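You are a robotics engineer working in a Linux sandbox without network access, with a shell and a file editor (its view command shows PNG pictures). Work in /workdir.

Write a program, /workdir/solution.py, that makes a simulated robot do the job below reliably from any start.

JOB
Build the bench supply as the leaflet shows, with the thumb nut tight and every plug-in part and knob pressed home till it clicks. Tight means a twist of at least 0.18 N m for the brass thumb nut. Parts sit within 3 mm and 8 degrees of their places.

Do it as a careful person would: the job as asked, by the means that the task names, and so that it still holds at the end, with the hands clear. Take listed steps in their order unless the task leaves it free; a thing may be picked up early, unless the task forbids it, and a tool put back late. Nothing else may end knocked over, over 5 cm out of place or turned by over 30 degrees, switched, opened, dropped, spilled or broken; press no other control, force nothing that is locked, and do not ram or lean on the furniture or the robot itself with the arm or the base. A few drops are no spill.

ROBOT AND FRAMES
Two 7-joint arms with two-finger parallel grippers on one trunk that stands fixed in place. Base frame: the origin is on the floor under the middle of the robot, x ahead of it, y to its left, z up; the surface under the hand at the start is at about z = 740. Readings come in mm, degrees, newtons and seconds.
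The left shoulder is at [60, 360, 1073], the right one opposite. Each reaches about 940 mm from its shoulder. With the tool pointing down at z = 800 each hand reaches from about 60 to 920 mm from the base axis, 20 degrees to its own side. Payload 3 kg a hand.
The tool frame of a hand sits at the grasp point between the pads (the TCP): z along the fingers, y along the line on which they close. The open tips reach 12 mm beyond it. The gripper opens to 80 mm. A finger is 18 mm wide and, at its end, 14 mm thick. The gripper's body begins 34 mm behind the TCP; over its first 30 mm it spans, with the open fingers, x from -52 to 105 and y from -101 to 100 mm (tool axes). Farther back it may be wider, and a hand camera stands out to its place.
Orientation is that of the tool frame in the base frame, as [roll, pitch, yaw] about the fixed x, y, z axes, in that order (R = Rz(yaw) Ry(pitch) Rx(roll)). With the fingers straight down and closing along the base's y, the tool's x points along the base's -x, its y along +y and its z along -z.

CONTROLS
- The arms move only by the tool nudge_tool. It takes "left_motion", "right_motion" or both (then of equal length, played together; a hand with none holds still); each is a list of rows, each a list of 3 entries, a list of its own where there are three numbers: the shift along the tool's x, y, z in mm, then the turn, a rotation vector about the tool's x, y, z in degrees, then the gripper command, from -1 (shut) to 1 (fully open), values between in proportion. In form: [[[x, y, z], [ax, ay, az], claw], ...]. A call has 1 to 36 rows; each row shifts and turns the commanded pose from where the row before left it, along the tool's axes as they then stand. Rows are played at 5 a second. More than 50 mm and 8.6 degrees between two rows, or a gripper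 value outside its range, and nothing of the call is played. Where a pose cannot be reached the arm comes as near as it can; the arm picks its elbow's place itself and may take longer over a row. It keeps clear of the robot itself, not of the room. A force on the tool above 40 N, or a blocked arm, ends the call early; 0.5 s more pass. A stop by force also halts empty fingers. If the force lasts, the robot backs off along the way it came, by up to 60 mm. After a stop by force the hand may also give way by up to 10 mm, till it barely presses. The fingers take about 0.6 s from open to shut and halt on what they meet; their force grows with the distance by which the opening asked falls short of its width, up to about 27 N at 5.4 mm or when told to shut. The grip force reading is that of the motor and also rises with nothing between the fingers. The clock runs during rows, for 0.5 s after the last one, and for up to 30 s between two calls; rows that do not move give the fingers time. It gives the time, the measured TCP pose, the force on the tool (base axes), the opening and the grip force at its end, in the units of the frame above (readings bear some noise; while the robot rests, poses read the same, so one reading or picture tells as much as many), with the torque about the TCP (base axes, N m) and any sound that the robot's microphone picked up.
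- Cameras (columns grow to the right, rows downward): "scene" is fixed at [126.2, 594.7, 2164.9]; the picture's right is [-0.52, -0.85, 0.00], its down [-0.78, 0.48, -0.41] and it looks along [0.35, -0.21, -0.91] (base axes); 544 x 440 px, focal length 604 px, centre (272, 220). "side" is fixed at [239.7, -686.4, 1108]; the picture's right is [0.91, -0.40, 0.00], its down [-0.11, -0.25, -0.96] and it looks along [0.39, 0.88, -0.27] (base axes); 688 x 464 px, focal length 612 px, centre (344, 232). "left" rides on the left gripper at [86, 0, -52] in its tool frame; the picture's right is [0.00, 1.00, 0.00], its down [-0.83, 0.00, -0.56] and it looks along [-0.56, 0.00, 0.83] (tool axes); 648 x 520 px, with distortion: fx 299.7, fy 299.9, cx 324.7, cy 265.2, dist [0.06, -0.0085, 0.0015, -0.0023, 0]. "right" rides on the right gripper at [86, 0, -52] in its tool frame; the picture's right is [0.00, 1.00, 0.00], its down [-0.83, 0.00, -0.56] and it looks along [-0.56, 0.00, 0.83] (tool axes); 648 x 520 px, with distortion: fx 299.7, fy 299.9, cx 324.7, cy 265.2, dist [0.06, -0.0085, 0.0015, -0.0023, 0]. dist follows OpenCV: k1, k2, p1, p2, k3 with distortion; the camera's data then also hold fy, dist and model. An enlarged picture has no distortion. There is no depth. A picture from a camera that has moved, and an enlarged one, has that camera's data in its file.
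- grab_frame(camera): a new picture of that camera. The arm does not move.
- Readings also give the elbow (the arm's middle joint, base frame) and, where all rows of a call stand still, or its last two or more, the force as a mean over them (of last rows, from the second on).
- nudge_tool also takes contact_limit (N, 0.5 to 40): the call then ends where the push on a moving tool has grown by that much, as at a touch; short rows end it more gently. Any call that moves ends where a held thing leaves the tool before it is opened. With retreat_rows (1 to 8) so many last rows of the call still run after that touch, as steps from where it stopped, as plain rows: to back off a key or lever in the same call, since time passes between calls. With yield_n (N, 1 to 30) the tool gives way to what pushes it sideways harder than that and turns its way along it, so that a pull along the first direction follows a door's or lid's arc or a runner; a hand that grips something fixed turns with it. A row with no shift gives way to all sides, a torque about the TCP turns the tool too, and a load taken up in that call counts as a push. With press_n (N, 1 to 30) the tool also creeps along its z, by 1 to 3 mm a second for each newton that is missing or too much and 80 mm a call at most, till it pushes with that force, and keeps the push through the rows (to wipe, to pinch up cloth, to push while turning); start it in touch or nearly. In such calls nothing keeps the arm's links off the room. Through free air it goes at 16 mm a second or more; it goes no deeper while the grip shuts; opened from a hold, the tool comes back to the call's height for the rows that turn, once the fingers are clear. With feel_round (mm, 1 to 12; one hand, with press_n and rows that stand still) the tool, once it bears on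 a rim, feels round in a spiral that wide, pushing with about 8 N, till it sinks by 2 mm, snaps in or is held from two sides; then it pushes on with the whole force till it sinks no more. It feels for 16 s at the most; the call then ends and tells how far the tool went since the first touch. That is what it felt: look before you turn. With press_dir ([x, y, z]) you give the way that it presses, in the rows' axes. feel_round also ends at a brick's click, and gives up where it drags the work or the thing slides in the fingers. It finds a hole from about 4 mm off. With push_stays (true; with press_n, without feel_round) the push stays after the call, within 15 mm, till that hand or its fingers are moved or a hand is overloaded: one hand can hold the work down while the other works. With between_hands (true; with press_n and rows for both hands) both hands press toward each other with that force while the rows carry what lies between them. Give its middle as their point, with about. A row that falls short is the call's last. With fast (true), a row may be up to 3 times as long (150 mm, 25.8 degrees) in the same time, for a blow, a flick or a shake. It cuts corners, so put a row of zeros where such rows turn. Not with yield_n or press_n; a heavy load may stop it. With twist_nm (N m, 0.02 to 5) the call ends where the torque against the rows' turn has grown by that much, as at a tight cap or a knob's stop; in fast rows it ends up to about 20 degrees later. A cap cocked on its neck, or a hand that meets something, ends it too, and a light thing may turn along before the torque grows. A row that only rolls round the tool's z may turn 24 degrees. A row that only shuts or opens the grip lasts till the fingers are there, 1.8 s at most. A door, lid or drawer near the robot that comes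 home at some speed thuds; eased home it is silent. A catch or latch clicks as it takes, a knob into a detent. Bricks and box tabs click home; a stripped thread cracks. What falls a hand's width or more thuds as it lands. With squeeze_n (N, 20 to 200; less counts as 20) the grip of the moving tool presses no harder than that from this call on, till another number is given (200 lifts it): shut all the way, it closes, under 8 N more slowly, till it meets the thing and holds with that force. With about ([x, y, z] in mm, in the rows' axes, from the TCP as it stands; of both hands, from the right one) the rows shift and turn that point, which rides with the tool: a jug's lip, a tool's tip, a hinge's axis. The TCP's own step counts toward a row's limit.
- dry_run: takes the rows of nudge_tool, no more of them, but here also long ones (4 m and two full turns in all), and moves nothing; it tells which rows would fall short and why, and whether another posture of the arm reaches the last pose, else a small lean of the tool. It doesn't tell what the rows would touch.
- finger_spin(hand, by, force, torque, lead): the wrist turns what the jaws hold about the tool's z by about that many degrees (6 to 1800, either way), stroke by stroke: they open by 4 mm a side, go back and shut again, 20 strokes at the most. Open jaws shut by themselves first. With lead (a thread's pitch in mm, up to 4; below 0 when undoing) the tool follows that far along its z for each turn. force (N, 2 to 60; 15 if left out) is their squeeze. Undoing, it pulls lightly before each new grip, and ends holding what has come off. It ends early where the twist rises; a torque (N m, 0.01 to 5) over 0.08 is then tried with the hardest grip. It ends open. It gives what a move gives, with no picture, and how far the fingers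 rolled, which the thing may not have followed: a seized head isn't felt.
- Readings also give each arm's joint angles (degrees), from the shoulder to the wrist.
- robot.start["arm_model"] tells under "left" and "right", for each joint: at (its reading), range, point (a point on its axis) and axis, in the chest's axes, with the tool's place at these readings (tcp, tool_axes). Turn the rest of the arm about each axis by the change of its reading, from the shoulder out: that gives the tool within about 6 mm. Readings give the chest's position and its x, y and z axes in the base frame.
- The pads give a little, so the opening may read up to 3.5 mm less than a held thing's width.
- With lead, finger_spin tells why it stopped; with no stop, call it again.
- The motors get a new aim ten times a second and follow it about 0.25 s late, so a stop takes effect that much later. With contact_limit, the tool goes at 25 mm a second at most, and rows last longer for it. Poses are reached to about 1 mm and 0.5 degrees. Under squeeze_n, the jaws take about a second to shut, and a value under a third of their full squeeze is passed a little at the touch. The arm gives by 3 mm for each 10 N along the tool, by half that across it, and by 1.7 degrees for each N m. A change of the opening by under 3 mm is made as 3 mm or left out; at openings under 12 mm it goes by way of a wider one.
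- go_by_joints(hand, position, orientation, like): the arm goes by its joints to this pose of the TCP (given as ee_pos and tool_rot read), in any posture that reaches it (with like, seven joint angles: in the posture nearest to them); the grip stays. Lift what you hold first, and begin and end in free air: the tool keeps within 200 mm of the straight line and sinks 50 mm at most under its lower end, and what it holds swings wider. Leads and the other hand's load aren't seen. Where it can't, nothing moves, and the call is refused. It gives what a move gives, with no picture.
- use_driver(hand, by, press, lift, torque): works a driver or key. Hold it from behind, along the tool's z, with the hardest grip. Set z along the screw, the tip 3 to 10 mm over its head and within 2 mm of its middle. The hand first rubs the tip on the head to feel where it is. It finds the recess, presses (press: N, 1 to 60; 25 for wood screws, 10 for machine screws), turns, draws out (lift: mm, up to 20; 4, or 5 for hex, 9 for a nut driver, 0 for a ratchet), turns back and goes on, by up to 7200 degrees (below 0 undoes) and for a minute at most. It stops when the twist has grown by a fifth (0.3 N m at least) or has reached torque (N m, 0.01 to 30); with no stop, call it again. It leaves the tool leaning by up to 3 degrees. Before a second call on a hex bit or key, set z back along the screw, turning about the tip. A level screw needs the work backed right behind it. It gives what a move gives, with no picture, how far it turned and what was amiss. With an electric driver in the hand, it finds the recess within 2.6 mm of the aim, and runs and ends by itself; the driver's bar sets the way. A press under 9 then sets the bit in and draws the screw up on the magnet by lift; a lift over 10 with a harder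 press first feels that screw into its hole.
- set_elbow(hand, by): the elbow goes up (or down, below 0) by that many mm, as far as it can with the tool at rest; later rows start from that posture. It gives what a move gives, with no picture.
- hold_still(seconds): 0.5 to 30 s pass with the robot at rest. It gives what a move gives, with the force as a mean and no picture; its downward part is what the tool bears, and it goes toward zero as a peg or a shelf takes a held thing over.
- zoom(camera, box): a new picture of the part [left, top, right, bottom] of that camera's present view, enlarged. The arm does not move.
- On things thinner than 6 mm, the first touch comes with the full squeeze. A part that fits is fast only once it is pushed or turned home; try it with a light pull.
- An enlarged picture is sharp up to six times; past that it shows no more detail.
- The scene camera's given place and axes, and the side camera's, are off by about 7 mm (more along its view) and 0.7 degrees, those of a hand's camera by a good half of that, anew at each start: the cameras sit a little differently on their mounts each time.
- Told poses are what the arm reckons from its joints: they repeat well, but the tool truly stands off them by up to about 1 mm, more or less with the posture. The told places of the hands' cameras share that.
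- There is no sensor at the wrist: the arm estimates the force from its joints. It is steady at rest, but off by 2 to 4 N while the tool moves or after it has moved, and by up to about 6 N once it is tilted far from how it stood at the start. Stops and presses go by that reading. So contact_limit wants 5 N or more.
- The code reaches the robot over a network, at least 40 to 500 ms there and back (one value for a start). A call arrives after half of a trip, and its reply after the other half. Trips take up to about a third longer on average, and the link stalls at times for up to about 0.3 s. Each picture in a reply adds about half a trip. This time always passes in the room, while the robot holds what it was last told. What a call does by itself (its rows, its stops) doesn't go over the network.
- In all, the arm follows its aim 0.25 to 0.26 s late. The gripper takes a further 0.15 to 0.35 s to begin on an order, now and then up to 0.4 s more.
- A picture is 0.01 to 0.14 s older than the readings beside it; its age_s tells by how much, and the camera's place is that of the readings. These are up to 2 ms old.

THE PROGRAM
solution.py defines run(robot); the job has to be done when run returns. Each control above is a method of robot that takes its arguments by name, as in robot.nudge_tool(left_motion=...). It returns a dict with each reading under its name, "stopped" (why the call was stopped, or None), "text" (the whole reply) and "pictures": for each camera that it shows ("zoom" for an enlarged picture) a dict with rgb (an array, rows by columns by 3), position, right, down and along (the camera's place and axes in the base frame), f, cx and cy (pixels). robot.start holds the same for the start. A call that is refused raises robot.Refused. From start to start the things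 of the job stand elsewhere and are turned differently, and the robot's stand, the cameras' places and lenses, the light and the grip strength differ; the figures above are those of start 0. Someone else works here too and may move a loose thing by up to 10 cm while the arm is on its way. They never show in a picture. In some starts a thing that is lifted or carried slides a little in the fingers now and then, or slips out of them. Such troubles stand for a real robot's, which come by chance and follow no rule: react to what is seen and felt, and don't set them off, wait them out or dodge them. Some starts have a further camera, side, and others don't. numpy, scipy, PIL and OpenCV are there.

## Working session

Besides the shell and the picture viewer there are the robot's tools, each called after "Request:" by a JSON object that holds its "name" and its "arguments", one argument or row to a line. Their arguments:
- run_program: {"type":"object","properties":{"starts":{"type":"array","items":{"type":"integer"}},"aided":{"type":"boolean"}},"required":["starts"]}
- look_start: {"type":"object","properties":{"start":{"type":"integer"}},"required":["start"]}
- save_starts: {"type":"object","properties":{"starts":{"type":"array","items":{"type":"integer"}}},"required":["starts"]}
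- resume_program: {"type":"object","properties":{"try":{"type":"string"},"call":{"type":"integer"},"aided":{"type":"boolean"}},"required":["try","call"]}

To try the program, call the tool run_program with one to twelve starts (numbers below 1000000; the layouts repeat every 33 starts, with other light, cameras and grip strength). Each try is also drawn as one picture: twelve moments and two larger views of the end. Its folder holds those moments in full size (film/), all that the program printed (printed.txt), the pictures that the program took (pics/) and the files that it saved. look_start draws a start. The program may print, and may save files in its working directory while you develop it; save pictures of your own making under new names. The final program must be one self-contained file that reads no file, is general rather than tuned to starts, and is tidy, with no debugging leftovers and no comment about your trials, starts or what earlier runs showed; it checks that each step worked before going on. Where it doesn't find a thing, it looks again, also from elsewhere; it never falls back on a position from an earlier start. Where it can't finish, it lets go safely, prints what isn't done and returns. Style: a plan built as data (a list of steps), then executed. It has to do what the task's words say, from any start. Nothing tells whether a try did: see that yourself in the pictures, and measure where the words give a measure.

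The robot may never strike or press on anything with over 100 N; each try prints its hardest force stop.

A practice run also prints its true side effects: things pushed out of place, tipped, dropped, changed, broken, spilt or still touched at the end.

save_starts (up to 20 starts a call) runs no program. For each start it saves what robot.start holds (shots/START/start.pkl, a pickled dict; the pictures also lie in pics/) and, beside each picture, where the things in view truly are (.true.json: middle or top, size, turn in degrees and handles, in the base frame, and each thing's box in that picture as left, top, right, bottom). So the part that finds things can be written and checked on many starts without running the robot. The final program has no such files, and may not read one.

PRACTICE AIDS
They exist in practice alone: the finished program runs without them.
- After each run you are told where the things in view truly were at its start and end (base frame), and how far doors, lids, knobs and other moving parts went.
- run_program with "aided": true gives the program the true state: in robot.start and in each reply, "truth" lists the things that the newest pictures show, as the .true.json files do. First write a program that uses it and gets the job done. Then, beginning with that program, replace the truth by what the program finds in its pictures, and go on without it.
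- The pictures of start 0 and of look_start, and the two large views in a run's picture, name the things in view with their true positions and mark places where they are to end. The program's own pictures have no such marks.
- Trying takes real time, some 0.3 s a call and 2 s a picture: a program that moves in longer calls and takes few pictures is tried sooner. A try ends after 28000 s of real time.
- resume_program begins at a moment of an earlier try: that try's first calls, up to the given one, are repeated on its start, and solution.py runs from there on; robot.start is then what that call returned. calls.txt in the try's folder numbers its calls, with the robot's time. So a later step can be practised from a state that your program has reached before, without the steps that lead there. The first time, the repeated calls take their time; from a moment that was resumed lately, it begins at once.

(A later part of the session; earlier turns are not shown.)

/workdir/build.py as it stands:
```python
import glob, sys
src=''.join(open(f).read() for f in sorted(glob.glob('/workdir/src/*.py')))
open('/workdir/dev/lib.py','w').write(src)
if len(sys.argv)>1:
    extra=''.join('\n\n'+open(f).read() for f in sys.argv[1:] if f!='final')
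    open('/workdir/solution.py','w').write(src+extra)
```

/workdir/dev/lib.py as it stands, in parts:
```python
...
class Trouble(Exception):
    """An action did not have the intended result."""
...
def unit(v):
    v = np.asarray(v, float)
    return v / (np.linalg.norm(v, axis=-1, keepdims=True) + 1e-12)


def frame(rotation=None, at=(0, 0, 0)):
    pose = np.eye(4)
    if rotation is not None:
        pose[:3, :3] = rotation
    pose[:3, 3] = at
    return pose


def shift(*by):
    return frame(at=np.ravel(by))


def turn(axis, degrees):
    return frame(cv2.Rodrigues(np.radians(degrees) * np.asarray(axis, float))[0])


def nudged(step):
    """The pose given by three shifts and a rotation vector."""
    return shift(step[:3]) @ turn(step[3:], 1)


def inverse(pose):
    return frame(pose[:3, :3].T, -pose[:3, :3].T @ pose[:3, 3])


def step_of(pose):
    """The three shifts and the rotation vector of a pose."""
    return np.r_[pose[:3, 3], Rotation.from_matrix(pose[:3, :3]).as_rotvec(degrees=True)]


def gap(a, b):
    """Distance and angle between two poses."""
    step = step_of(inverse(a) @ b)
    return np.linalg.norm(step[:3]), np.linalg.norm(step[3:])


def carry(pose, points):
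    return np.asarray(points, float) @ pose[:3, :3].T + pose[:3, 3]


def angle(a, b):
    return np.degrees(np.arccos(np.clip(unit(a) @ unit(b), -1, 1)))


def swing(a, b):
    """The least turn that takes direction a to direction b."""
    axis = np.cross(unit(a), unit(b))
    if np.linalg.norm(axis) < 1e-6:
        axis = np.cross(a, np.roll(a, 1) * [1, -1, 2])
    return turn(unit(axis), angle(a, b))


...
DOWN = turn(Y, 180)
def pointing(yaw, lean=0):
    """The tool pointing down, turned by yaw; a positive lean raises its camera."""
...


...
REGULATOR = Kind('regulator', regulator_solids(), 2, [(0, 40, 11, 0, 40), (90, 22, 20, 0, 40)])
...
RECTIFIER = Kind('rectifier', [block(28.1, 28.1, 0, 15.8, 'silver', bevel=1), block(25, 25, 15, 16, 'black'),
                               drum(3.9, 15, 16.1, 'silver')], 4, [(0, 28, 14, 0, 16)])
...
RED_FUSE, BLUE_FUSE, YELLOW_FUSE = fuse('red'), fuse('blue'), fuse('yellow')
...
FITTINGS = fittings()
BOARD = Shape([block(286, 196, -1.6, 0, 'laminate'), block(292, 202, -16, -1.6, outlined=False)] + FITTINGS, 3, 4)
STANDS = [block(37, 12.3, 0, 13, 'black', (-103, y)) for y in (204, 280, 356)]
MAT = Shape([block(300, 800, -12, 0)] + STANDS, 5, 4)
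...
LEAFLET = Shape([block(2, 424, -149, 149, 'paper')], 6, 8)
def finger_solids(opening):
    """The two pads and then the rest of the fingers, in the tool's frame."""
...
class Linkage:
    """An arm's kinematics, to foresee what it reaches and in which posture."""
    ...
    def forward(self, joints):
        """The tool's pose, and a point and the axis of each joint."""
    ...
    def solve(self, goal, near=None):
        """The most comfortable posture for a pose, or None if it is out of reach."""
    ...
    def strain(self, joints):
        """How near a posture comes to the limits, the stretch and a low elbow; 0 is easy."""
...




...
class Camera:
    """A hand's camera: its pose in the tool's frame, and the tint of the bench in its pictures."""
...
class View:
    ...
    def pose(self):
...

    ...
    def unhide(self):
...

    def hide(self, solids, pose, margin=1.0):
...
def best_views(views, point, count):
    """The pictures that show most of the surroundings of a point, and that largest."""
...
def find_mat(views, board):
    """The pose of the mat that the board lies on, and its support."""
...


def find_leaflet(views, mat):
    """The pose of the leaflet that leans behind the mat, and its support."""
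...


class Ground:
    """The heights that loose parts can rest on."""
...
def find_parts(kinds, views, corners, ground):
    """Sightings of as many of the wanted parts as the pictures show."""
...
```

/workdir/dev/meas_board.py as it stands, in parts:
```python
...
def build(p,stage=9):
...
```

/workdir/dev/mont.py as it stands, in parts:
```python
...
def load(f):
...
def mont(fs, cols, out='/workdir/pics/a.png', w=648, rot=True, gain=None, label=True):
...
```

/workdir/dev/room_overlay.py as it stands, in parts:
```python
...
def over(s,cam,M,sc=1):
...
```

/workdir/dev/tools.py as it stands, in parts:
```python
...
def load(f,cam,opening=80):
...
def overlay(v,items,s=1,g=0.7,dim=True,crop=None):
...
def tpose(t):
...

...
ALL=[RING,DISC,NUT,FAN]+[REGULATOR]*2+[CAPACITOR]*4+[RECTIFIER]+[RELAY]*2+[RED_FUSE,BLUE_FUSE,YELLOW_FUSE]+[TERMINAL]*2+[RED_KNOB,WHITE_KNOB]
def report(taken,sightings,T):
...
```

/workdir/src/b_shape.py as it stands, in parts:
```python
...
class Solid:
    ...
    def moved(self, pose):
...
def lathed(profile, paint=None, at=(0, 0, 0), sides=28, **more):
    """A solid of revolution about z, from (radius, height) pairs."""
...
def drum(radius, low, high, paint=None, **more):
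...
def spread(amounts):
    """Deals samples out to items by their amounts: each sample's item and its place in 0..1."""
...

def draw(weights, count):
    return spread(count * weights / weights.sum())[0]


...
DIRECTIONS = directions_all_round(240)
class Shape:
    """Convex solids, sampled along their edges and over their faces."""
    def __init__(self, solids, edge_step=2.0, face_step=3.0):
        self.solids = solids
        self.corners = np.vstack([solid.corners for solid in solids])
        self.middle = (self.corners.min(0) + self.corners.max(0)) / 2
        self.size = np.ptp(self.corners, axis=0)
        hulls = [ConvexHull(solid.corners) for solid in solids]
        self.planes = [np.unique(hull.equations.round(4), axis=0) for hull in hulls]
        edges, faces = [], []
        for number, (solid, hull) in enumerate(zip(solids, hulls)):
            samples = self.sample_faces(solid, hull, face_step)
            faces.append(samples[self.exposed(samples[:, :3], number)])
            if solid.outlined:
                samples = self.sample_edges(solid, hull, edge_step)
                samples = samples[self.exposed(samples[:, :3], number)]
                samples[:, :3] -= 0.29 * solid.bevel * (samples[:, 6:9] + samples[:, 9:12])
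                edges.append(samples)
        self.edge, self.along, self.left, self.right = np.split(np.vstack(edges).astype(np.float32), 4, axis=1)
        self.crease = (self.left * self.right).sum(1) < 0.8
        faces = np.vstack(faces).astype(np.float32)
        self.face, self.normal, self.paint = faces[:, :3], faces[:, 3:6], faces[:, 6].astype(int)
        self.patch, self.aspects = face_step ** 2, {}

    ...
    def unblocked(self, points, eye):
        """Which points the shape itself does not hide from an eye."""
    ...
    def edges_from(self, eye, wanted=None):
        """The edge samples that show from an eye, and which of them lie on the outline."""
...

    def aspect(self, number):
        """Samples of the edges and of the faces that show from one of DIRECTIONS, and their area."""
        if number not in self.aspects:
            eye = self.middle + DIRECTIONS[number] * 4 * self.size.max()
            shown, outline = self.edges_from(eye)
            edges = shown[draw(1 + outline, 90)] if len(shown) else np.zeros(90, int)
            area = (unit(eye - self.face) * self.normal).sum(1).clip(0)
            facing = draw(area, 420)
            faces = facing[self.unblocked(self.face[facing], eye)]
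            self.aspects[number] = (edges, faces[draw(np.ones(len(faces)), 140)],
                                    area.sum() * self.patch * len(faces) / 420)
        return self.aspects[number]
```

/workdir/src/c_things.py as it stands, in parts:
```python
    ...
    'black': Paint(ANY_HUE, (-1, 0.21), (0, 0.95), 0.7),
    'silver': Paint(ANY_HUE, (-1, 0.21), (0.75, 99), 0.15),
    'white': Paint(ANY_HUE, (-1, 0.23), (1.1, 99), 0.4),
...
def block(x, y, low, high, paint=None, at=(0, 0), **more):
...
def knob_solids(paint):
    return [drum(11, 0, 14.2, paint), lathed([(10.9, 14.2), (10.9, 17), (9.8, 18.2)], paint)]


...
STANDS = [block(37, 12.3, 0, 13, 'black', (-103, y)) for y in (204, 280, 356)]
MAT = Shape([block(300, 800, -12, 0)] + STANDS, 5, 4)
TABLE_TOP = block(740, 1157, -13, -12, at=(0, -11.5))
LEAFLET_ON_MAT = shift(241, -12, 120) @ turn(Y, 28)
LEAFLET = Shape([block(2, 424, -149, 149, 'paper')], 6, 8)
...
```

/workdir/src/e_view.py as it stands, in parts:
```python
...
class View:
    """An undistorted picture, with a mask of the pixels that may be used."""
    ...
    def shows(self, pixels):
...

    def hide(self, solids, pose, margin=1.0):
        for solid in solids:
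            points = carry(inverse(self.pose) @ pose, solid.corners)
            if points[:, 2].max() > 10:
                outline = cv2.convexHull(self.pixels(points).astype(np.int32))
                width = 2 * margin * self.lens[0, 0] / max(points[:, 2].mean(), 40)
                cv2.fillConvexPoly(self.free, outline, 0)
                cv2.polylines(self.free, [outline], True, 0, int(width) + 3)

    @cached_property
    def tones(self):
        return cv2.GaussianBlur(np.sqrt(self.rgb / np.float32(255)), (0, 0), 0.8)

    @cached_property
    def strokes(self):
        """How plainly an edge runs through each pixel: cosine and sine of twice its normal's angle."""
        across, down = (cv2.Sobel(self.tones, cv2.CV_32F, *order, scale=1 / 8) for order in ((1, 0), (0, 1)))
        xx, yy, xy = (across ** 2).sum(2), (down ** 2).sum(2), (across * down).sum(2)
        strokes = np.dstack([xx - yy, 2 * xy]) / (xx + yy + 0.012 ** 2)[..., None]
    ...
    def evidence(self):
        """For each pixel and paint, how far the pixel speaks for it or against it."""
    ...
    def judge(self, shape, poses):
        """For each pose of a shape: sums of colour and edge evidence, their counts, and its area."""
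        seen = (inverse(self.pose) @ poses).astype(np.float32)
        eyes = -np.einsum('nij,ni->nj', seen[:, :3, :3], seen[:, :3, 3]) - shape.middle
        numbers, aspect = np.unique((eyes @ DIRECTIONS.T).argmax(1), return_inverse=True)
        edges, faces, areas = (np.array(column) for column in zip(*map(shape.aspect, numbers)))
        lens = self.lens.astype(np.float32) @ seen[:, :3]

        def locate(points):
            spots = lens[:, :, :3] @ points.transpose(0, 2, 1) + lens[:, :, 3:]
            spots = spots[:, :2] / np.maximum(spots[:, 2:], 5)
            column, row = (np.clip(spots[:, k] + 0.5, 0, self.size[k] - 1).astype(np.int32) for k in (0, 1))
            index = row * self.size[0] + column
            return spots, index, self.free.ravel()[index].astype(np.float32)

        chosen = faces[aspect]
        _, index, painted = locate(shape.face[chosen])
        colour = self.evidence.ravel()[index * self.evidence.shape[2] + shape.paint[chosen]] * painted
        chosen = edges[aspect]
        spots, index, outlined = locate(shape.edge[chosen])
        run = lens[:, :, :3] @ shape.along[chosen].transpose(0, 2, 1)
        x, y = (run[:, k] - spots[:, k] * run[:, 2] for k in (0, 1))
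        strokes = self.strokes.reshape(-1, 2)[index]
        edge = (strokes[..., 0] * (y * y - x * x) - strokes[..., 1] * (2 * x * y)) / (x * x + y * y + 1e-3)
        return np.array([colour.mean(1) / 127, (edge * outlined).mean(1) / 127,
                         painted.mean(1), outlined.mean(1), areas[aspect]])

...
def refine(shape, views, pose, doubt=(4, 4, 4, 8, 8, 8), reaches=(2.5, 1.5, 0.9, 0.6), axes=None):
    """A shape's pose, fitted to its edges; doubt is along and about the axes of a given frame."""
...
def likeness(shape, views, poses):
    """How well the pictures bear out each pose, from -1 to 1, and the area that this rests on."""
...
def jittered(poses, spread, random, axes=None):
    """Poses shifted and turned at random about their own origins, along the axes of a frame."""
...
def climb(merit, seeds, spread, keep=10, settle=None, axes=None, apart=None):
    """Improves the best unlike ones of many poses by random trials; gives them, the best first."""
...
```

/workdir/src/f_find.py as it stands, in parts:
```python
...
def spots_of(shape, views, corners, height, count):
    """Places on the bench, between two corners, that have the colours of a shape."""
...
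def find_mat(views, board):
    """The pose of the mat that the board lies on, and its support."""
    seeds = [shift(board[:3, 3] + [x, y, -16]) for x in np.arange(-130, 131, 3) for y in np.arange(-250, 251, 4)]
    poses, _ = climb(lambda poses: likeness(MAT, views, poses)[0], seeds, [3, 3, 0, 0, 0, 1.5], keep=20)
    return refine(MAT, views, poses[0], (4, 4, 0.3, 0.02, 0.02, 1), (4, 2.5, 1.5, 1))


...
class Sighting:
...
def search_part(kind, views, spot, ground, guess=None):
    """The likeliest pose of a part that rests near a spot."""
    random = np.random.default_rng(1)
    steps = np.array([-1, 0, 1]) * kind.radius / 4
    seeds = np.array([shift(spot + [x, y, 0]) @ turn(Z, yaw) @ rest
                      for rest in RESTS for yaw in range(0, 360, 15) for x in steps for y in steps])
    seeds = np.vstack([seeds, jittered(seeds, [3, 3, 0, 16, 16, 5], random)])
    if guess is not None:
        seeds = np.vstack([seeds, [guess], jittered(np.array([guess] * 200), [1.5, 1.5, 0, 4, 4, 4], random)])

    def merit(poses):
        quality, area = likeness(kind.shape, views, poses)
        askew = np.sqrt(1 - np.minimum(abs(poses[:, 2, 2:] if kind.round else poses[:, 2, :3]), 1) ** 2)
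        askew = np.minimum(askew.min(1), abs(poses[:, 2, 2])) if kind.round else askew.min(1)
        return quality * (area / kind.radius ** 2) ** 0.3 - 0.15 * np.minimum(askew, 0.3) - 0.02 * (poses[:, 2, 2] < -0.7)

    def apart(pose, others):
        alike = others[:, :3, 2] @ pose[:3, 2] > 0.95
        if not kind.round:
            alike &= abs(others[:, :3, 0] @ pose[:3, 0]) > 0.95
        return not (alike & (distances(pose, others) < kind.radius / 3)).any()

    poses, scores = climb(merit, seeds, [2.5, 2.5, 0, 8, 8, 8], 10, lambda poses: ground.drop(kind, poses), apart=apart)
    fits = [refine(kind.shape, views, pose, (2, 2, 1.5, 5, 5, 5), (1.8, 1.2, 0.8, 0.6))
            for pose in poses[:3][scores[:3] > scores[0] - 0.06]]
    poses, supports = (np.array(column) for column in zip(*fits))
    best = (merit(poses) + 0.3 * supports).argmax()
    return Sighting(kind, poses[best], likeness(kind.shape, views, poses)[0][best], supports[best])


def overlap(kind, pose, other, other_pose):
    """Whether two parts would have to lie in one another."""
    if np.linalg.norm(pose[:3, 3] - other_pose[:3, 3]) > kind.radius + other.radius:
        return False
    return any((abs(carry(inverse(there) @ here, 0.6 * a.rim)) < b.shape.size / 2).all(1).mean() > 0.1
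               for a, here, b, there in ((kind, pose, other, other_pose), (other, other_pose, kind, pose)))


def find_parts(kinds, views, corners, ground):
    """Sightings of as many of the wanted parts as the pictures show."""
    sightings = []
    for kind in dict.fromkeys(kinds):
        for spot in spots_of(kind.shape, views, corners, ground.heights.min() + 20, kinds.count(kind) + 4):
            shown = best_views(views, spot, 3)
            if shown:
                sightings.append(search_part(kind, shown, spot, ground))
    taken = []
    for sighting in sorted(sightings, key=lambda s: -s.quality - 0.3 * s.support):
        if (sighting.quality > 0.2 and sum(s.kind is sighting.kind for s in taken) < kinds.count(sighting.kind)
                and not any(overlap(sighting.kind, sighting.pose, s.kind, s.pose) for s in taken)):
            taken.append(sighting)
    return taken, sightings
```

```bash
cd /workdir; wc -l src/*.py
cd dev; cat > t.py <<'E'
from tools import *
M=pickle.load(open('mounts2.pkl','rb')); ims=[]
for n in map(int,sys.argv[1:]):
    cams={h:Camera(M[n,h]) for h in('left','right')}; t=time.time()
    V=[load(f,cams) for f in sorted(glob.glob(f'/workdir/runs/007_start{n}/*_s*.pkl'))+sorted(glob.glob(f'/workdir/runs/007_start{n}/*_b*.pkl'))]
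    for v in V: v.hide(finger_solids(v.opening),v.tool,1); v.evidence
    B=tpose(V[0].p['truth'][0]); B[2,3]=768
    for v in V: v.hide(BOARD.solids[:2],B,2)
    SV=[v for v in V if '_s' in v.name[-8:]]
    mat,s=find_mat(SV,B); print('mat',step_of(mat),s)
    L,s=find_leaflet(SV,mat)
    for v in V:
        v.unhide(); v.hide(finger_solids(v.opening),v.tool,1); v.hide(FITTINGS,B,1); v.hide(STANDS,mat,1); v.hide(LEAFLET.solids,L,3)
    G=Ground(740,[(BOARD.solids,B),(MAT.solids,mat)])
    taken,si=find_parts([REGULATOR,REGULATOR,RECTIFIER,BLUE_FUSE,RED_FUSE],V,(mat[:2,3]-[360,580],mat[:2,3]+[330,560]),G)
    for s in taken:
        print(s.kind.name,s.pose[:3,3]-mat[:3,3],round(s.quality,2)); v=best_views(V,s.pose[:3,3],1)[0]
        ims.append(overlay(v,[(s.kind.shape,s.pose)],2,crop=(s.pose[:3,3],70)))
    ims+= [np.zeros_like(ims[0])]*(-len(ims)%5)
mont(ims,5,w=300)
E
rm -f ../pics/a.png; python3 t.py 0 5 6
```

```text
   96 src/a_head.py
  138 src/b_shape.py
  149 src/c_things.py
   68 src/d_arm.py
  221 src/e_view.py
  210 src/f_find.py
  882 total
mat [640.66 244.18 750.3    0.04  -0.01  -0.04] 0.6724351050679852
regulator [ 234.59 -219.89   12.07] 0.74
regulator [ 283.8  -221.49   12.91] 0.74
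red fuse [-153.37  269.38    4.47] 0.65
rectifier [-195.45 -289.19    3.6 ] 0.64
blue fuse [ 19.74 244.82  10.47] 0.4
mat [640.6  243.9  750.38   0.01   0.     0.01] 0.5923111309789897
regulator [ 230.38 -240.11   15.87] 0.81
regulator [ 287.4  -238.78   13.  ] 0.73
rectifier [-147.04  278.22    8.98] 0.55
blue fuse [109.15 455.91  -4.5 ] 0.4
red fuse [ -96.96 -287.69   14.59] 0.4
mat [640.27 194.49 750.33  -0.05   0.04  -0.07] 0.6264462809917355
regulator [ 256.53 -208.85   13.23] 0.78
regulator [143.65 559.55  13.62] 0.81
blue fuse [171.77 235.38  -6.25] 0.61
red fuse [-84.51 388.77   4.42] 0.66
rectifier [-28.81 204.55   9.56] 0.52
```

View /workdir/pics/a.png

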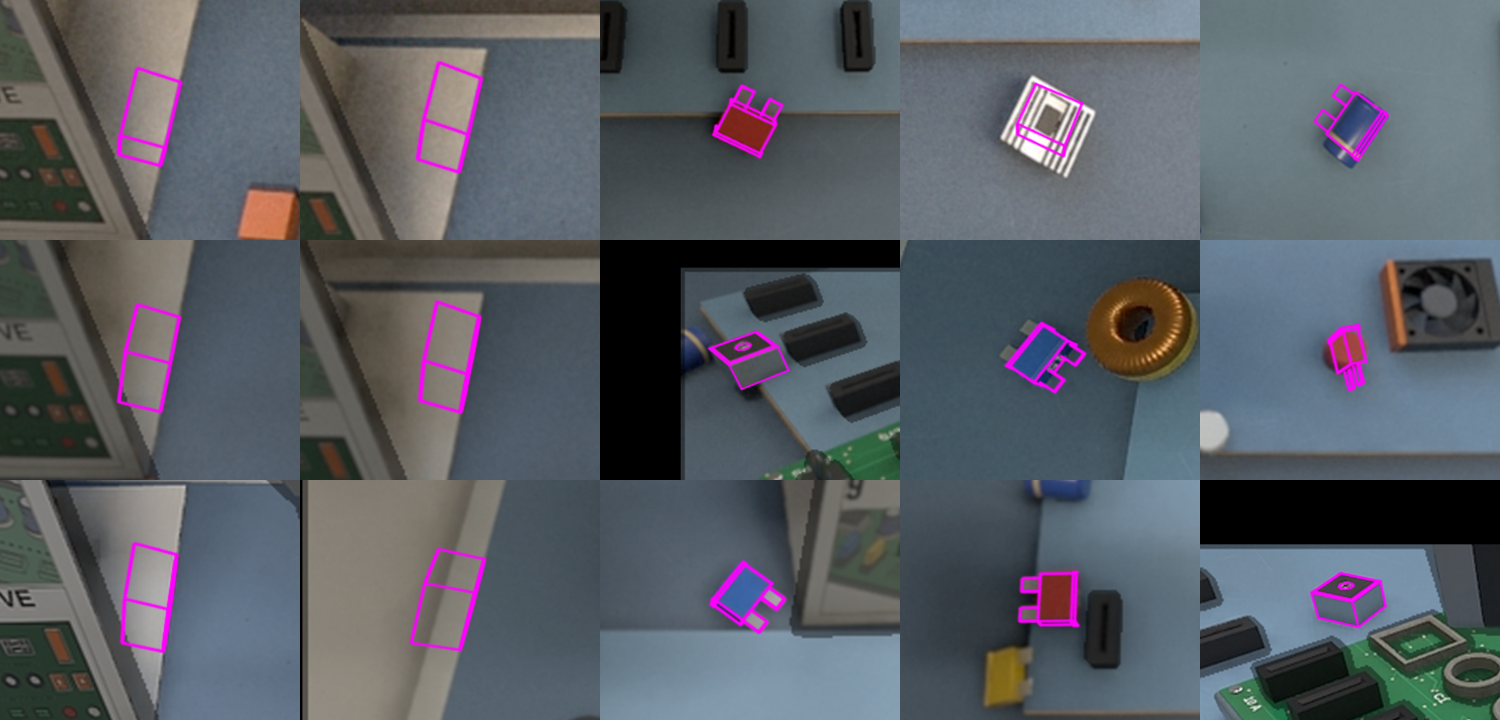

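```bash
cd /workdir; python3 - <<'E'
p='src/b_shape.py'; s=open(p).read()
a=s.index('    def aspect(')
s=s[:a]+'''    def aspect(self, number):
        """As seen from one of DIRECTIONS: samples of the edges and of the faces that show, points
        just outside the outline, and the area."""
        if number not in self.aspects:
            toward = DIRECTIONS[number]
            eye = self.middle + toward * 4 * self.size.max()
            shown, outline = self.edges_from(eye)
            edges = shown[draw(1 + outline, 90)] if len(shown) else np.zeros(90, int)
            area = (unit(eye - self.face) * self.normal).sum(1).clip(0)
            facing = draw(area, 420)
            faces = facing[self.unblocked(self.face[facing], eye)]
            plane = swing(Z, toward)[:3, :2]
            flat = (self.corners - self.middle) @ plane
            ring = ConvexHull(flat).vertices
            side, place = spread(rescaled(np.linalg.norm(flat[ring] - flat[np.roll(ring, 1)], axis=1), 40))
            start, end = np.roll(ring, 1)[side], ring[side]
            outward = unit(flat[end] - flat[start])[:, ::-1] * [1, -1] @ plane.T
            halo = self.corners[start] + place[:, None] * (self.corners[end] - self.corners[start]) + 3 * outward
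            self.aspects[number] = (edges, faces[draw(np.ones(len(faces)), 140)], halo.astype(np.float32),
                                    area.sum() * self.patch * len(faces) / 420)
        return self.aspects[number]
'''
s=s.replace('''def draw(weights, count):
    return spread(count * weights / weights.sum())[0]''','''def rescaled(weights, total):
    return total * weights / weights.sum()


def draw(weights, count):
    return spread(rescaled(weights, count))[0]''')
s=s.replace("        self.patch, self.aspects","        self.main_paint = np.bincount(self.paint).argmax()\n        self.patch, self.aspects")
open(p,'w').write(s)
p='src/e_view.py'; s=open(p).read()
s=s.replace("edges, faces, areas = (","edges, faces, halos, areas = (")
s=s.replace('''        chosen = edges[aspect]
''','''        _, index, around = locate(halos[aspect])
        spill = self.evidence.ravel()[index * self.evidence.shape[2] + shape.main_paint].clip(0) * around
        chosen = edges[aspect]
''').replace("return np.array([colour.mean(1) / 127,","return np.array([(colour.mean(1) - 1.2 * spill.mean(1)) / 127,")
open(p,'w').write(s)
p='src/c_things.py'; s=open(p).read()
s=s.replace("(0.75, 99), 0.15)","(0.6, 99), 0.15)")
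s=s.replace("return [drum(11, 0, 14.2, paint), lathed([(10.9, 14.2), (10.9, 17), (9.8, 18.2)], paint)]","return [drum(11, 0, 14.2, paint), lathed([(10.9, 14.2), (10.9, 17), (9.8, 18.2)], paint),\n            drum(3.4, -0.05, 1, 'black')]")
s=s.replace("block(300, 800, -12, 0)]","block(300, 800, -12, 0, bevel=1.5)]")
s=s.replace("shift(241, -12, 120) @ turn(Y, 28)","shift(241, -12, 121) @ turn(Y, 30)\nLEAFLET_FOOT = block(170, 426, -1, 1).moved(turn(Y, -30) @ shift(8, 0, -130))")
open(p,'w').write(s)
p='src/f_find.py'; s=open(p).read()
s=s.replace("(4, 4, 0.3, 0.02, 0.02, 1)","(4, 4, 0.01, 0.01, 0.01, 1)")
s=s.replace('''        for spot in spots_of(kind.shape, views, corners, ground.heights.min() + 20, kinds.count(kind) + 4):''','''        alike = sum(other.shape.main_paint == kind.shape.main_paint for other in rivals)
        for spot in spots_of(kind.shape, views, corners, ground.heights.min() + 18, alike + 3):''').replace("def find_parts(kinds, views, corners, ground):","def find_parts(kinds, rivals, views, corners, ground):")
open(p,'w').write(s)
E
python3 build.py; cd dev; cat > t.py <<'E'
from tools import *
M=pickle.load(open('mounts2.pkl','rb'))
for n in map(int,sys.argv[1:]):
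    cams={h:Camera(M[n,h]) for h in('left','right')}; t=time.time()
    V=[load(f,cams) for f in sorted(glob.glob(f'/workdir/runs/007_start{n}/*_s*.pkl'))+sorted(glob.glob(f'/workdir/runs/007_start{n}/*_b*.pkl'))]
    for v in V: v.hide(finger_solids(v.opening),v.tool,1); v.evidence
    B=tpose(V[0].p['truth'][0]); B[2,3]=768
    for v in V: v.hide(BOARD.solids[:2],B,2)
    SV=[v for v in V if '_s' in v.name[-8:]]
    mat,s=find_mat(SV,B); L,s=find_leaflet(SV,mat); t1=time.time()
    for v in V:
        v.unhide(); v.hide(finger_solids(v.opening),v.tool,1); v.hide(FITTINGS,B,1); v.hide(STANDS,mat,1); v.hide(LEAFLET.solids+[LEAFLET_FOOT],L,3)
    G=Ground(740,[(BOARD.solids,B),(MAT.solids,mat)])
    taken,si=find_parts(ALL,ALL,V,(mat[:2,3]-[360,580],mat[:2,3]+[330,560]),G); print(n,len(taken),len(si),round(time.time()-t1,1))
    report(taken,si,V[0].p['truth'])
E
(python3 t.py 0 1 > /tmp/o1 2>&1 & python3 t.py 5 6 > /tmp/o2 2>&1; wait); cat /tmp/o1 /tmp/o2
```

```text
0 20 74 27.7
ring tran 0.81/0.89(1.08|0.48) e0.9 t1/0; blue fuse 0.77/0.93(1.05|0.49) e1.1 t86/88; red knob 0.80/0.74(1.02|0.62) enan t1/nan; clamp dis 0.73/0.92(1.00|0.49) e1.1 t16/18; thumb nut 0.77/0.76(0.99|0.52) e0.6 t2/0; yellow fu 0.72/0.84(0.97|0.52) enan t87/nan; relay 0.68/0.93(0.96|0.51) e1.1 t88/90; white kno 0.72/0.68(0.92|0.51) enan t2/nan; relay 0.63/0.89(0.90|0.51) e0.7 t90/90; regulator 0.65/0.83(0.90|0.65) e3.0 t93/90; red fuse 0.65/0.81(0.90|0.62) e0.6 t115/117; fan 0.61/0.92(0.89|0.43) e1.4 t89/90; capacitor 0.60/0.85(0.85|0.49) e1.4 t92/90; terminal 0.57/0.84(0.82|0.32) enan t91/nan; capacitor 0.56/0.83(0.81|0.49) e0.4 t89/90; rectifier 0.55/0.74(0.77|0.55) e0.2 t2/0; capacitor 0.53/0.78(0.77|0.49) e0.3 t90/90; capacitor 0.51/0.77(0.74|0.49) e0.8 t91/90; terminal 0.46/0.89(0.72|0.32) enan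 t90/nan; regulator 0.44/0.69(0.65|0.65) e526.0 t133/90; 
1 20 74 25.9
ring tran 0.82/0.76(1.05|0.48) e1.3 t2/0; relay 0.74/0.98(1.04|0.41) e0.6 t90/90; red knob 0.78/0.76(1.01|0.63) enan t2/nan; thumb nut 0.79/0.73(1.01|0.67) e1.1 t4/0; blue fuse 0.76/0.82(1.00|0.50) e0.8 t85/88; fan 0.72/0.91(0.99|0.42) e0.8 t88/90; relay 0.68/0.88(0.94|0.41) e1.0 t88/90; white kno 0.73/0.68(0.94|0.56) enan t2/nan; clamp dis 0.71/0.72(0.92|0.40) e1.5 t2/0; regulator 0.69/0.73(0.91|0.57) e1.8 t89/90; regulator 0.63/0.82(0.87|0.60) e0.5 t89/90; red fuse 0.64/0.73(0.86|0.63) e0.7 t88/88; capacitor 0.62/0.67(0.83|0.50) e0.8 t89/90; yellow fu 0.61/0.63(0.80|0.67) enan t90/nan; capacitor 0.58/0.63(0.77|0.50) e1.2 t90/90; capacitor 0.55/0.71(0.77|0.50) e0.6 t91/90; terminal 0.52/0.77(0.75|0.24) enan t89/nan; capacitor 0.54/0.68(0.75|0.50) e1.0 t90/90; rectifier 0.50/0.76(0.73|0.60) e0.6 t175/0; terminal 0.38/0.68(0.59|0.24) enan t90/nan; 
5 20 74 31.2
ring tran 0.82/0.90(1.09|0.48) e0.9 t1/0; red knob 0.81/0.75(1.04|0.73) enan t1/nan; clamp dis 0.76/0.86(1.02|0.43) e0.8 t0/0; fan 0.71/0.89(0.98|0.45) e0.8 t89/90; thumb nut 0.71/0.87(0.97|0.63) e0.8 t1/0; relay 0.70/0.87(0.96|0.43) e0.6 t89/90; yellow fu 0.70/0.86(0.95|0.63) enan t88/nan; white kno 0.75/0.68(0.95|0.58) enan t1/nan; terminal 0.69/0.77(0.92|0.39) enan t87/nan; red fuse 0.67/0.85(0.92|0.73) e1.2 t87/88; capacitor 0.67/0.81(0.91|0.48) e0.6 t91/90; relay 0.64/0.90(0.91|0.43) e0.7 t89/90; capacitor 0.64/0.87(0.90|0.48) e0.7 t91/90; rectifier 0.57/0.86(0.83|0.54) e0.6 t1/0; terminal 0.54/0.93(0.82|0.39) enan t90/nan; capacitor 0.57/0.82(0.81|0.52) e0.8 t88/91; blue fuse 0.56/0.78(0.79|0.52) e1.4 t94/88; capacitor 0.53/0.81(0.77|0.48) e0.9 t91/90; regulator 0.49/0.80(0.73|0.64) e0.6 t88/90; regulator 0.48/0.74(0.70|0.64) e1.8 t89/90;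 
6 20 74 23.9
red knob 0.81/0.81(1.06|0.59) enan t1/nan; ring tran 0.82/0.71(1.03|0.41) e0.8 t2/0; clamp dis 0.76/0.85(1.02|0.52) e2.0 t0/0; relay 0.73/0.92(1.01|0.52) e0.9 t89/90; relay 0.72/0.92(1.00|0.52) e0.5 t90/90; fan 0.70/0.84(0.95|0.46) e0.9 t89/90; capacitor 0.71/0.78(0.94|0.48) e0.3 t110/112; thumb nut 0.70/0.67(0.91|0.61) e0.5 t4/0; white kno 0.67/0.70(0.88|0.56) enan t1/nan; regulator 0.62/0.83(0.87|0.71) e2.2 t77/79; red fuse 0.68/0.62(0.87|0.59) e2.2 t91/88; blue fuse 0.63/0.79(0.87|0.48) e1.4 t86/88; regulator 0.64/0.76(0.87|0.71) e0.7 t90/90; terminal 0.56/0.90(0.83|0.37) enan t88/nan; terminal 0.55/0.88(0.82|0.37) enan t90/nan; yellow fu 0.60/0.70(0.81|0.61) enan t125/nan; capacitor 0.58/0.71(0.80|0.48) e0.3 t90/90; rectifier 0.53/0.87(0.79|0.59) e0.8 t178/0; capacitor 0.52/0.62(0.70|0.48) e0.8 t89/90; capacitor 0.50/0.60(0.68|0.48) e1.0 t89/90; 
```

```bash
cd /workdir; python3 - <<'E'
p='src/b_shape.py'; s=open(p).read()
s=s.replace('''                                    area.sum() * self.patch * len(faces) / 420)''','''                                    np.sqrt(area.sum() * len(faces) / 420 * len(shown)) * self.patch)''').replace("just outside the outline, and the area.","just outside the outline, and a measure of how much shows.")
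open(p,'w').write(s)
p='src/e_view.py'; s=open(p).read()
s=s.replace('''    @cached_property
    def tones(self):''','''    def reduced(self, point):
        """The picture at no more than a pixel and a half to the mm at a point."""
        factor = int(self.lens[0, 0] / np.linalg.norm(point - self.pose[:3, 3]) / 1.5 + 1)
        if factor == 1:
            return self
        width, height = self.size // factor
        rgb, free = (cv2.resize(image[:height * factor, :width * factor], (width, height),
                                interpolation=cv2.INTER_AREA) for image in (self.rgb, self.free))
        cx, cy = (self.lens[:2, 2] + 0.5) / factor - 0.5
        view = View(dict(rgb=rgb, f=self.lens[0, 0] / factor, cx=cx, cy=cy), self.camera, self.tool, self.opening)
        view.free &= free
        return view

    @cached_property
    def tones(self):''')
s=s.replace('''    def hide(self, solids, pose, margin=1.0):''','''    def hide(self, solids, pose, margin=1.0):
        """Masks where solids show, and a margin (mm) round them."""''')
open(p,'w').write(s)
p='src/f_find.py'; s=open(p).read()
s=s.replace('''    def merit(poses):
        quality, area = likeness(kind.shape, views, poses)''','''    coarse = [view.reduced(spot) for view in views]

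    def merit(poses):
        quality, area = likeness(kind.shape, coarse, poses)''').replace("likeness(kind.shape, views, poses)[0][best]","likeness(kind.shape, coarse, poses)[0][best]")
s=s.replace('''def overlap(kind''','''def search_held(kind, views, guess, tool, spread):
    """The likeliest pose of a part in the fingers; spread is along and about the tool's axes."""
    spread = np.array(spread, float)
    coarse = [view.reduced(guess[:3, 3]) for view in views]
    seeds = np.vstack([[guess], jittered(np.array([guess] * 1500), spread, np.random.default_rng(2), tool)])

    def merit(poses):
        shifts = (poses[:, :3, 3] - guess[:3, 3]) @ tool[:3, :3]
        turns = Rotation.from_matrix(poses[:, :3, :3] @ guess[:3, :3].T).as_rotvec(degrees=True) @ tool[:3, :3]
        return likeness(kind.shape, coarse, poses)[0] - 0.012 * ((np.c_[shifts, turns] / spread) ** 2).sum(1)

    poses, _ = climb(merit, seeds, spread / 3, 8, axes=tool)
    fits = [refine(kind.shape, views, pose, spread / 2, (1.5, 1, 0.7, 0.5), tool) for pose in (guess, *poses[:2])]
    poses, supports = (np.array(column) for column in zip(*fits))
    best = (merit(poses) + 0.5 * supports).argmax()
    return Sighting(kind, poses[best], likeness(kind.shape, coarse, poses)[0][best], supports[best])


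def overlap(kind''')
s=s.replace("    return taken, sightings","    return taken")
open(p,'w').write(s)
E
cat > src/g_room.py <<'E'


# ---------------------------------------------------------------- room for the hands

TIP = 12.3


def hand_boxes(inner, outer, load=None):
    """Boxes round a hand whose jaws move between two openings, with what lies behind each.

    Gives their middles and half sizes in the tool's frame; load is points that ride with it."""
    boxes = [((-36, -105, -260), (36, 105, -32)), ((-55, -20, -260), (0, 20, -36)),
             ((0, -22, -260), (109, 22, -29)), ((-78, -78, -280), (78, 78, -108))]
    for side in (-1, 1):
        for x, thick, z in ((9, 14.5, TIP), (10, 21, -5), (10.5, 27, -13)):
            near, far = sorted((side * inner / 2, side * (outer / 2 + thick)))
            boxes.append(((-x, near, -40), (x, far, z)))
    if load is not None:
        boxes.append((load.min(0), load.max(0)))
    low, high = np.array(boxes, np.float32).transpose(1, 0, 2)
    return (low + high) / 2, (high - low) / 2


def room_between(tool, boxes, other_tools, other_boxes):
    """The least distance between one hand and the other in each of its poses."""
    others = inverse(tool) @ other_tools
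    own = np.broadcast_to(np.eye(3), (len(others), 3, 3))
    theirs = others[:, :3, :3].transpose(0, 2, 1)
    axes = np.concatenate([own, theirs, unit(np.cross(own[:, :, None], theirs[:, None]).reshape(-1, 9, 3))], 1)
    turned = axes @ others[:, :3, :3]
    apart = (axes @ boxes[0].T)[..., None] - (turned @ other_boxes[0].T + axes @ others[:, :3, 3:])[:, :, None]
    spans = (abs(axes) @ boxes[1].T)[..., None] + (abs(turned) @ other_boxes[1].T)[:, :, None]
    real = np.linalg.norm(axes, axis=2)[..., None, None] > 0.5
    return np.where(real, abs(apart) - spans, -1e3).max(1).min((1, 2))


class Obstacles:
    """Points on things, and planes (normal and offset) that the hands keep in front of."""

    def __init__(self, points, planes=()):
        self.points, self.planes = np.float32(points).reshape(-1, 3), np.reshape(planes, (-1, 4))

    def near(self, point, radius):
        return Obstacles(self.points[np.linalg.norm(self.points[:, :2] - point[:2], axis=1) < radius], self.planes)

    def room(self, tool, boxes, enough=8.0):
        """How far the boxes of a hand stay from everything, up to enough."""
        middles, halves = boxes
        facing = self.planes[:, :3] @ tool[:3, :3]
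        offsets = self.planes[:, :3] @ tool[:3, 3] + self.planes[:, 3]
        room = (facing @ middles.T - abs(facing) @ halves.T + offsets[:, None]).min(initial=enough)
        points = np.float32(tool[:3, :3].T) @ (self.points - np.float32(tool[:3, 3])).T
        points = points[:, points[2] < (middles + halves)[:, 2].max() + enough]
        for middle, half in zip(middles, halves):
            close = points[:, abs(points[0] - middle[0]) < half[0] + enough]
            room = (abs(close - middle[:, None]) - half[:, None]).max(0).min(initial=room)
        return room


@dataclass(eq=False)
class Part:
    """A part and its pose, which is None while it is held or has not been found."""
    kind: Kind
    pose: np.ndarray = None
    seated: bool = False


class Bench:
    """What is known of where things are."""

    def __init__(self, kinds):
        self.parts = [Part(kind) for kind in kinds]
        self.board = self.mat = self.leaflet = None

    @property
    def table(self):
        return 740 if self.board is None else self.board[2, 3] - 28

    def placed(self, without=None):
        return [part for part in self.parts if part.pose is not None and part is not without]

    def obstacles(self, without=None):
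        things = [(BOARD, self.board), (MAT, self.mat), (SILL, self.mat)]
        things += [(part.kind.shape, part.pose) for part in self.placed(without)]
        planes = [(0, 0, 1, -self.table)]
        if self.leaflet is not None:
            things += [(LEAFLET, self.leaflet @ shift(-4, y, 4)) for y in (-6, 6)]
        if self.mat is not None:
            planes += [np.r_[-self.mat[:3, k], self.mat[:3, k] @ self.mat[:3, 3] + wall] for k, wall in enumerate(WALLS)]
        points = [carry(pose, shape.surface) for shape, pose in things if pose is not None]
        return Obstacles(np.vstack(points + [np.zeros((0, 3))]), planes)

    def ground(self):
        things = [(BOARD.solids, self.board), (MAT.solids, self.mat)]
        return Ground(self.table, things + [(part.kind.shape.solids, part.pose) for part in self.parts if part.seated])

    def mask(self, view, without=None, fittings=True, loose=False):
        """Masks the fingers and the things that are known; the loose parts only if asked."""
        view.unhide()
        view.hide(finger_solids(view.opening), view.tool, 1.5)
        if fittings and self.board is not None:
            view.hide(FITTINGS, self.board, 0.3)
        if fittings and self.mat is not None:
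            view.hide(STANDS, self.mat, 0.3)
        if self.leaflet is not None:
            view.hide(LEAFLET.solids + [LEAFLET_FOOT], self.leaflet, 3)
        for part in self.placed(without):
            if part.seated or loose:
                view.hide(part.kind.shape.solids, part.pose, 0.7)
        return view
E
cat > src/h_rig.py <<'E'


# ---------------------------------------------------------------- moving

def rows_through(start, path, claw, stride=(48, 8.3)):
    """Rows of nudge_tool that lead from a pose through others."""
    rows = []
    for goal in path:
        whole, last = step_of(inverse(start) @ goal), start
        count = int(np.ceil(max(*np.divide(gap(start, goal), stride), 1)))
        for k in range(1, count + 1):
            pose = start @ nudged(whole * k / count)
            step, last = step_of(inverse(last) @ pose), pose
            rows.append([step[:3].tolist(), step[3:].tolist(), claw])
        start = goal
    return rows


class Arm:
    """One arm with its hand and camera. load is the part it holds, at pose hold in the tool's frame."""

    def __init__(self, robot, side, readings, bench):
        self.robot, self.side, self.readings, self.bench = robot, side, readings, bench
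        chest = frame(np.transpose(readings['chest axes']), readings['chest position'])
        self.linkage = Linkage(readings['arm_model'][side], chest)
        picture = readings['pictures'][side]
        axes = Rotation.from_matrix(np.transpose([picture['right'], picture['down'], picture['along']]))
        self.camera = Camera(inverse(self.pose) @ frame(axes.as_matrix(), picture['position']))
        self.picture_size = np.array(picture['rgb'].shape[1::-1])
        self.picture_centre, self.focal = np.array([picture['cx'], picture['cy']]), picture['f']
        self.claw, self.load, self.hold, self.other = 1.0, None, None, None

    def reading(self, name):
        return np.array(self.readings[f'{self.side}_{name}'], float)

    @property
    def pose(self):
        return frame(Rotation.from_euler('xyz', self.reading('tool_rot'), degrees=True).as_matrix(),
                     self.reading('ee_pos'))

    @property
    def opening(self):
        return float(self.reading('opening'))

    def boxes(self):
        load = carry(self.hold, self.load.kind.shape.corners) if self.load else None
        return hand_boxes(0, self.opening, load)

    def call(self, control, **arguments):
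        try:
            reply = getattr(self.robot, control)(**arguments)
        except self.robot.Refused as refusal:
            raise Trouble(f'{control} was refused: {refusal}') from refusal
        self.readings.update({name: value for name, value in reply.items() if name != 'pictures'})
        return reply

    def still(self, count):
        return [[[0, 0, 0], [0, 0, 0], self.claw]] * count

    def play(self, rows, **options):
        """Plays rows till they end or are stopped; gives the last reply."""
        for first in range(0, len(rows), 36):
            reply = self.call('nudge_tool', **{self.side + '_motion': rows[first:first + 36]}, **options)
            if reply['stopped']:
                break
        return reply

    def follow(self, path, stride=(48, 8.3), **options):
        reply = self.play(rows_through(self.pose, path, self.claw, stride) + self.still(1), **options)
        if reply['stopped']:
            raise Trouble(f'the {self.side} hand was stopped: {reply["stopped"]}')

    def reach(self, goal, within=0.3, **options):
        """Goes straight to a pose and corrects what is left over."""
        for _ in range(4):
            distance, turned = gap(self.pose, goal)
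            if distance < within and turned < within:
                return
            self.follow([goal], **options)
        if max(gap(self.pose, goal)) > max(1.5, 2 * within):
            raise Trouble(f'the {self.side} hand falls short of its aim')

    def open(self, width):
        self.claw = float(np.clip(width / 40 - 1, -1, 1))
        if abs(self.opening - width) > 1.5:
            self.play(self.still(2))

    def shut(self):
        self.claw = -1.0
        self.play(self.still(3))

    def route(self, start, joints, goal, obstacles):
        """A clear path up, across and down to a pose, and the posture at its end."""
        final = self.linkage.solve(goal)
        if final is None:
            return None
        boxes, others = self.boxes(), self.other.boxes()
        count = int(max(abs(final - joints).max() / 7, gap(start, goal)[0] / 30)) + 1
        turns = [self.linkage.forward(joints + (final - joints) * k / count)[0] for k in range(1, count)]
        for rise in (0, 20, 45, 80, 120, 170):
            heights = np.maximum([start[2, 3], goal[2, 3]], min(start[2, 3], goal[2, 3]) + rise)
            ends = np.c_[[start[:2, 3], goal[:2, 3]], heights]
            path = [frame(pose[:3, :3], ends[0] + (ends[1] - ends[0]) * k / count)
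                    for k, pose in enumerate([start, *turns, goal])]
            needed = min(15, *(obstacles.room(pose, boxes, 15) - 0.5 for pose in (start, goal))) if count < 3 else 15
            if all(obstacles.room(pose, boxes, 15) >= needed for pose in path) and (
                    room_between(self.other.pose, others, np.array(path), boxes).min() > 12):
                posture = joints
                for pose in path:
                    posture = posture if posture is None else self.linkage.solve(pose, posture)
                if posture is not None:
                    return path + [goal], final
        return None

    def travel(self, goal, within=2.0):
        """Goes to a pose in free air, round whatever is in the way."""
        obstacles = self.bench.obstacles()
        for _ in range(2):
            start, joints = self.pose, self.reading('joint angles')
            direct = self.route(start, joints, goal, obstacles)
            path = direct[0] if direct else self.detour(start, joints, goal, obstacles)
            self.follow(path)
            if max(gap(self.pose, goal)) < 6:
                return self.reach(goal, within)
        raise Trouble(f'the {self.side} hand does not get to its aim')

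    def detour(self, start, joints, goal, obstacles):
        shoulder = self.linkage.points[0]
        for ends in ((start, goal), (start,), (goal,), (start, goal, None)):
            stops = [frame(DOWN[:3, :3], shoulder + [400, -0.25 * shoulder[1], -100]) if end is None else
                     frame(end[:3, :3], np.r_[0.75 * end[:2, 3] + 0.25 * (shoulder[:2] + [200, 0]), self.bench.table + 210])
                     for end in ends]
            path, leg = [start], (None, joints)
            for stop in stops[:1] + stops[:0:-1] + [goal]:
                leg = leg and self.route(path[-1], leg[1], stop, obstacles)
                path += leg[0] if leg else []
            if leg:
                return path
        raise Trouble(f'no clear way for the {self.side} hand')

    def park(self):
        sign = 1 if self.side == 'left' else -1
        goal = shift(380, 570 if sign > 0 else -500, self.bench.table + 250) @ pointing(0)
        if gap(self.pose, goal)[0] > 20:
            self.travel(goal, 6)

    def look(self, point=None, radius=None):
        """A picture: the whole view, or enlarged to a radius round a point."""
        half, centre = self.picture_size / 2, self.picture_size / 2
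        if point is not None:
            ahead = carry(inverse(self.pose @ self.camera.mount), point)
            half = half * min(1, radius * self.focal / ahead[2] / half[1])
            centre = np.clip(self.picture_centre + self.focal * ahead[:2] / ahead[2], half, self.picture_size - half)
        reply = self.robot.zoom(camera=self.side, box=np.r_[centre - half, centre + half].round().astype(int).tolist())
        return self.bench.mask(View(reply['pictures']['zoom'], self.camera, self.pose, self.opening))

    def vantage(self, point, distance, slant, yaws):
        """A free tool pose from which the camera has a point in the middle of its view.

        slant is the wished angle of that view from the vertical, yaws are the wished headings."""
        obstacles, boxes = self.bench.obstacles(), self.boxes()
        square = angle(self.camera.mount[:3, 2], Z)
        for more in (0, 10, 20, 30):
            for yaw in yaws:
                pose = pointing(yaw, square - slant - more)
                pose[:3, 3] = point - carry(pose @ self.camera.mount, distance * Z)
                if obstacles.room(pose, boxes, 25) >= 25:
                    joints = self.linkage.solve(pose)
                    if joints is not None and self.linkage.strain(joints) < 1:
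                        return pose
        return None

    def bearing(self, point):
        x, y, _ = point - self.linkage.points[0]
        return np.degrees(np.arctan2(y, x))
E
python3 - <<'E'
p='/workdir/src/b_shape.py'; s=open(p).read()
s=s.replace("        self.main_paint =","        self.surface = np.vstack([self.face[self.normal[:, 2] > -0.99], self.edge])\n        self.main_paint =")
open(p,'w').write(s)
p='/workdir/src/c_things.py'; s=open(p).read()
s=s.replace("LEAFLET_ON_MAT =","SILL = Shape([block(60, 1100, 85, 150, at=(368, 0))], 12, 16)\nWALLS = (385, 605)\nLEAFLET_ON_MAT =",1)
open(p,'w').write(s)
E
python3 build.py; python3 -c "
import pickle; r=pickle.load(open('/workdir/shots/0/start.pkl','rb')); print(r.keys(), r['pictures']['left'].keys()); print(r['arm_model']['left']['range'])
import numpy as np
for s in range(12):
    r=pickle.load(open(f'/workdir/shots/{s}/start.pkl','rb')); print(s,r['left_ee_pos'],r['right_ee_pos'],r['left_tool_rot'],r['chest position'])
" | cut -c1-600 | head -9; grep -n "" runs/006_start0/printed.txt | grep -i -E "stop|contact" | head -5 | cut -c1-400
```

```text
dict_keys(['stopped', 'text', 't', 'left_ee_pos', 'left_tool_rot', 'left_wrist_force', 'left_moment', 'left_opening', 'left_grasp_force', 'left_joint angles', 'left_elbow', 'right_ee_pos', 'right_tool_rot', 'right_wrist_force', 'right_moment', 'right_opening', 'right_grasp_force', 'right_joint angles', 'right_elbow', 'chest position', 'chest axes', 'pictures', 'arm_model']) dict_keys(['position', 'right', 'down', 'along', 'f', 'cx', 'cy', 'fy', 'dist', 'model', 'age_s', 'rgb'])
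[[-164.0, 164.0], [-99.0, 99.0], [-164.0, 164.0], [6.0, 174.0], [-164.0, 164.0], [-33.0, 179.0], [-209.0, 119.0]]
0 [473.2, 421.9, 1045.6] [546.2, -14.6, 1021.4] [-180.0, 0.0, -180.0] [-0.1, 0.1, 1073.2]
1 [443.8, 363.4, 1017.5] [611.3, 6.2, 1018.3] [180.0, 0.0, -180.0] [0.2, -0.1, 1073.0]
2 [461.0, 491.9, 1087.2] [485.1, 4.9, 1066.6] [-180.0, 0.0, -179.9] [-0.1, 0.1, 1073.1]
3 [385.7, 409.9, 1081.9] [409.1, 37.3, 1071.3] [179.9, 0.0, 180.0] [0.1, 0.0, 1073.0]
4 [541.6, 429.2, 1039.3] [479.7, -73.9, 1026.0] [180.0, 0.0, -180.0] [0.0, -0.0, 1073.2]
5 [483.6, 490.4, 1062.6] [594.3, -30.2, 1058.4] [180.0, 0.0, -180.0] [0.1, -0.0, 1073.1]
6 [411.4, 344.4, 1077.7] [484.2, 27.2, 1070.7] [180.0, 0.0, -180.0] [0.1, 0.0, 1073.0]
1:{'stopped': None, 'text': 'left hand would fall short: row 2 (row 2: the arm is stretched; short by 213.0 mm and 0.0 degrees; no clear posture reaches the last pose from here)', 'left hand would fall short': 'row 2 (row 2: the arm is stretched; short by 213.0 mm and 0.0 degrees; no clear posture reaches the last pose from here)', 'pictures': {}}
4: t 4.1 left [420.0, 111.0, 950.2] [180.0, 45.0, 90.0] F [0.5, 0.8, -0.8] M [0.06, 0.24, 0.02] op 79.9 0.0 q [40.6, -9.6, -14.6, 153.7, 74.1, 39.0, -126.3] stop None
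6: t 9.0 right [419.8, 40.0, 879.6] [-179.7, 45.0, -90.0] F [-0.6, 0.7, 0.5] M [-0.22, -0.14, 0.07] op 79.9 0.0 q [53.0, 14.0, -8.1, 135.9, 99.7, 31.8, -135.1] stop None
7:grip t 11.0 right [419.9, 39.9, 879.7] [-179.8, 45.0, -90.0] F [-0.6, 1.0, 0.6] M [-0.24, -0.09, 0.08] op 22.0 0.0 q [53.0, 14.0, -8.1, 135.9, 99.6, 31.8, -135.0] stop None
8:grip t 12.9 left [420.2, 110.9, 950.4] [-179.9, 45.0, 90.1] F [0.3, 0.4, -0.9] M [-0.02, 0.17, 0.01] op 36.0 0.1 q [40.6, -9.6, -14.6, 153.7, 74.0, 39.0, -126.2] stop None
```

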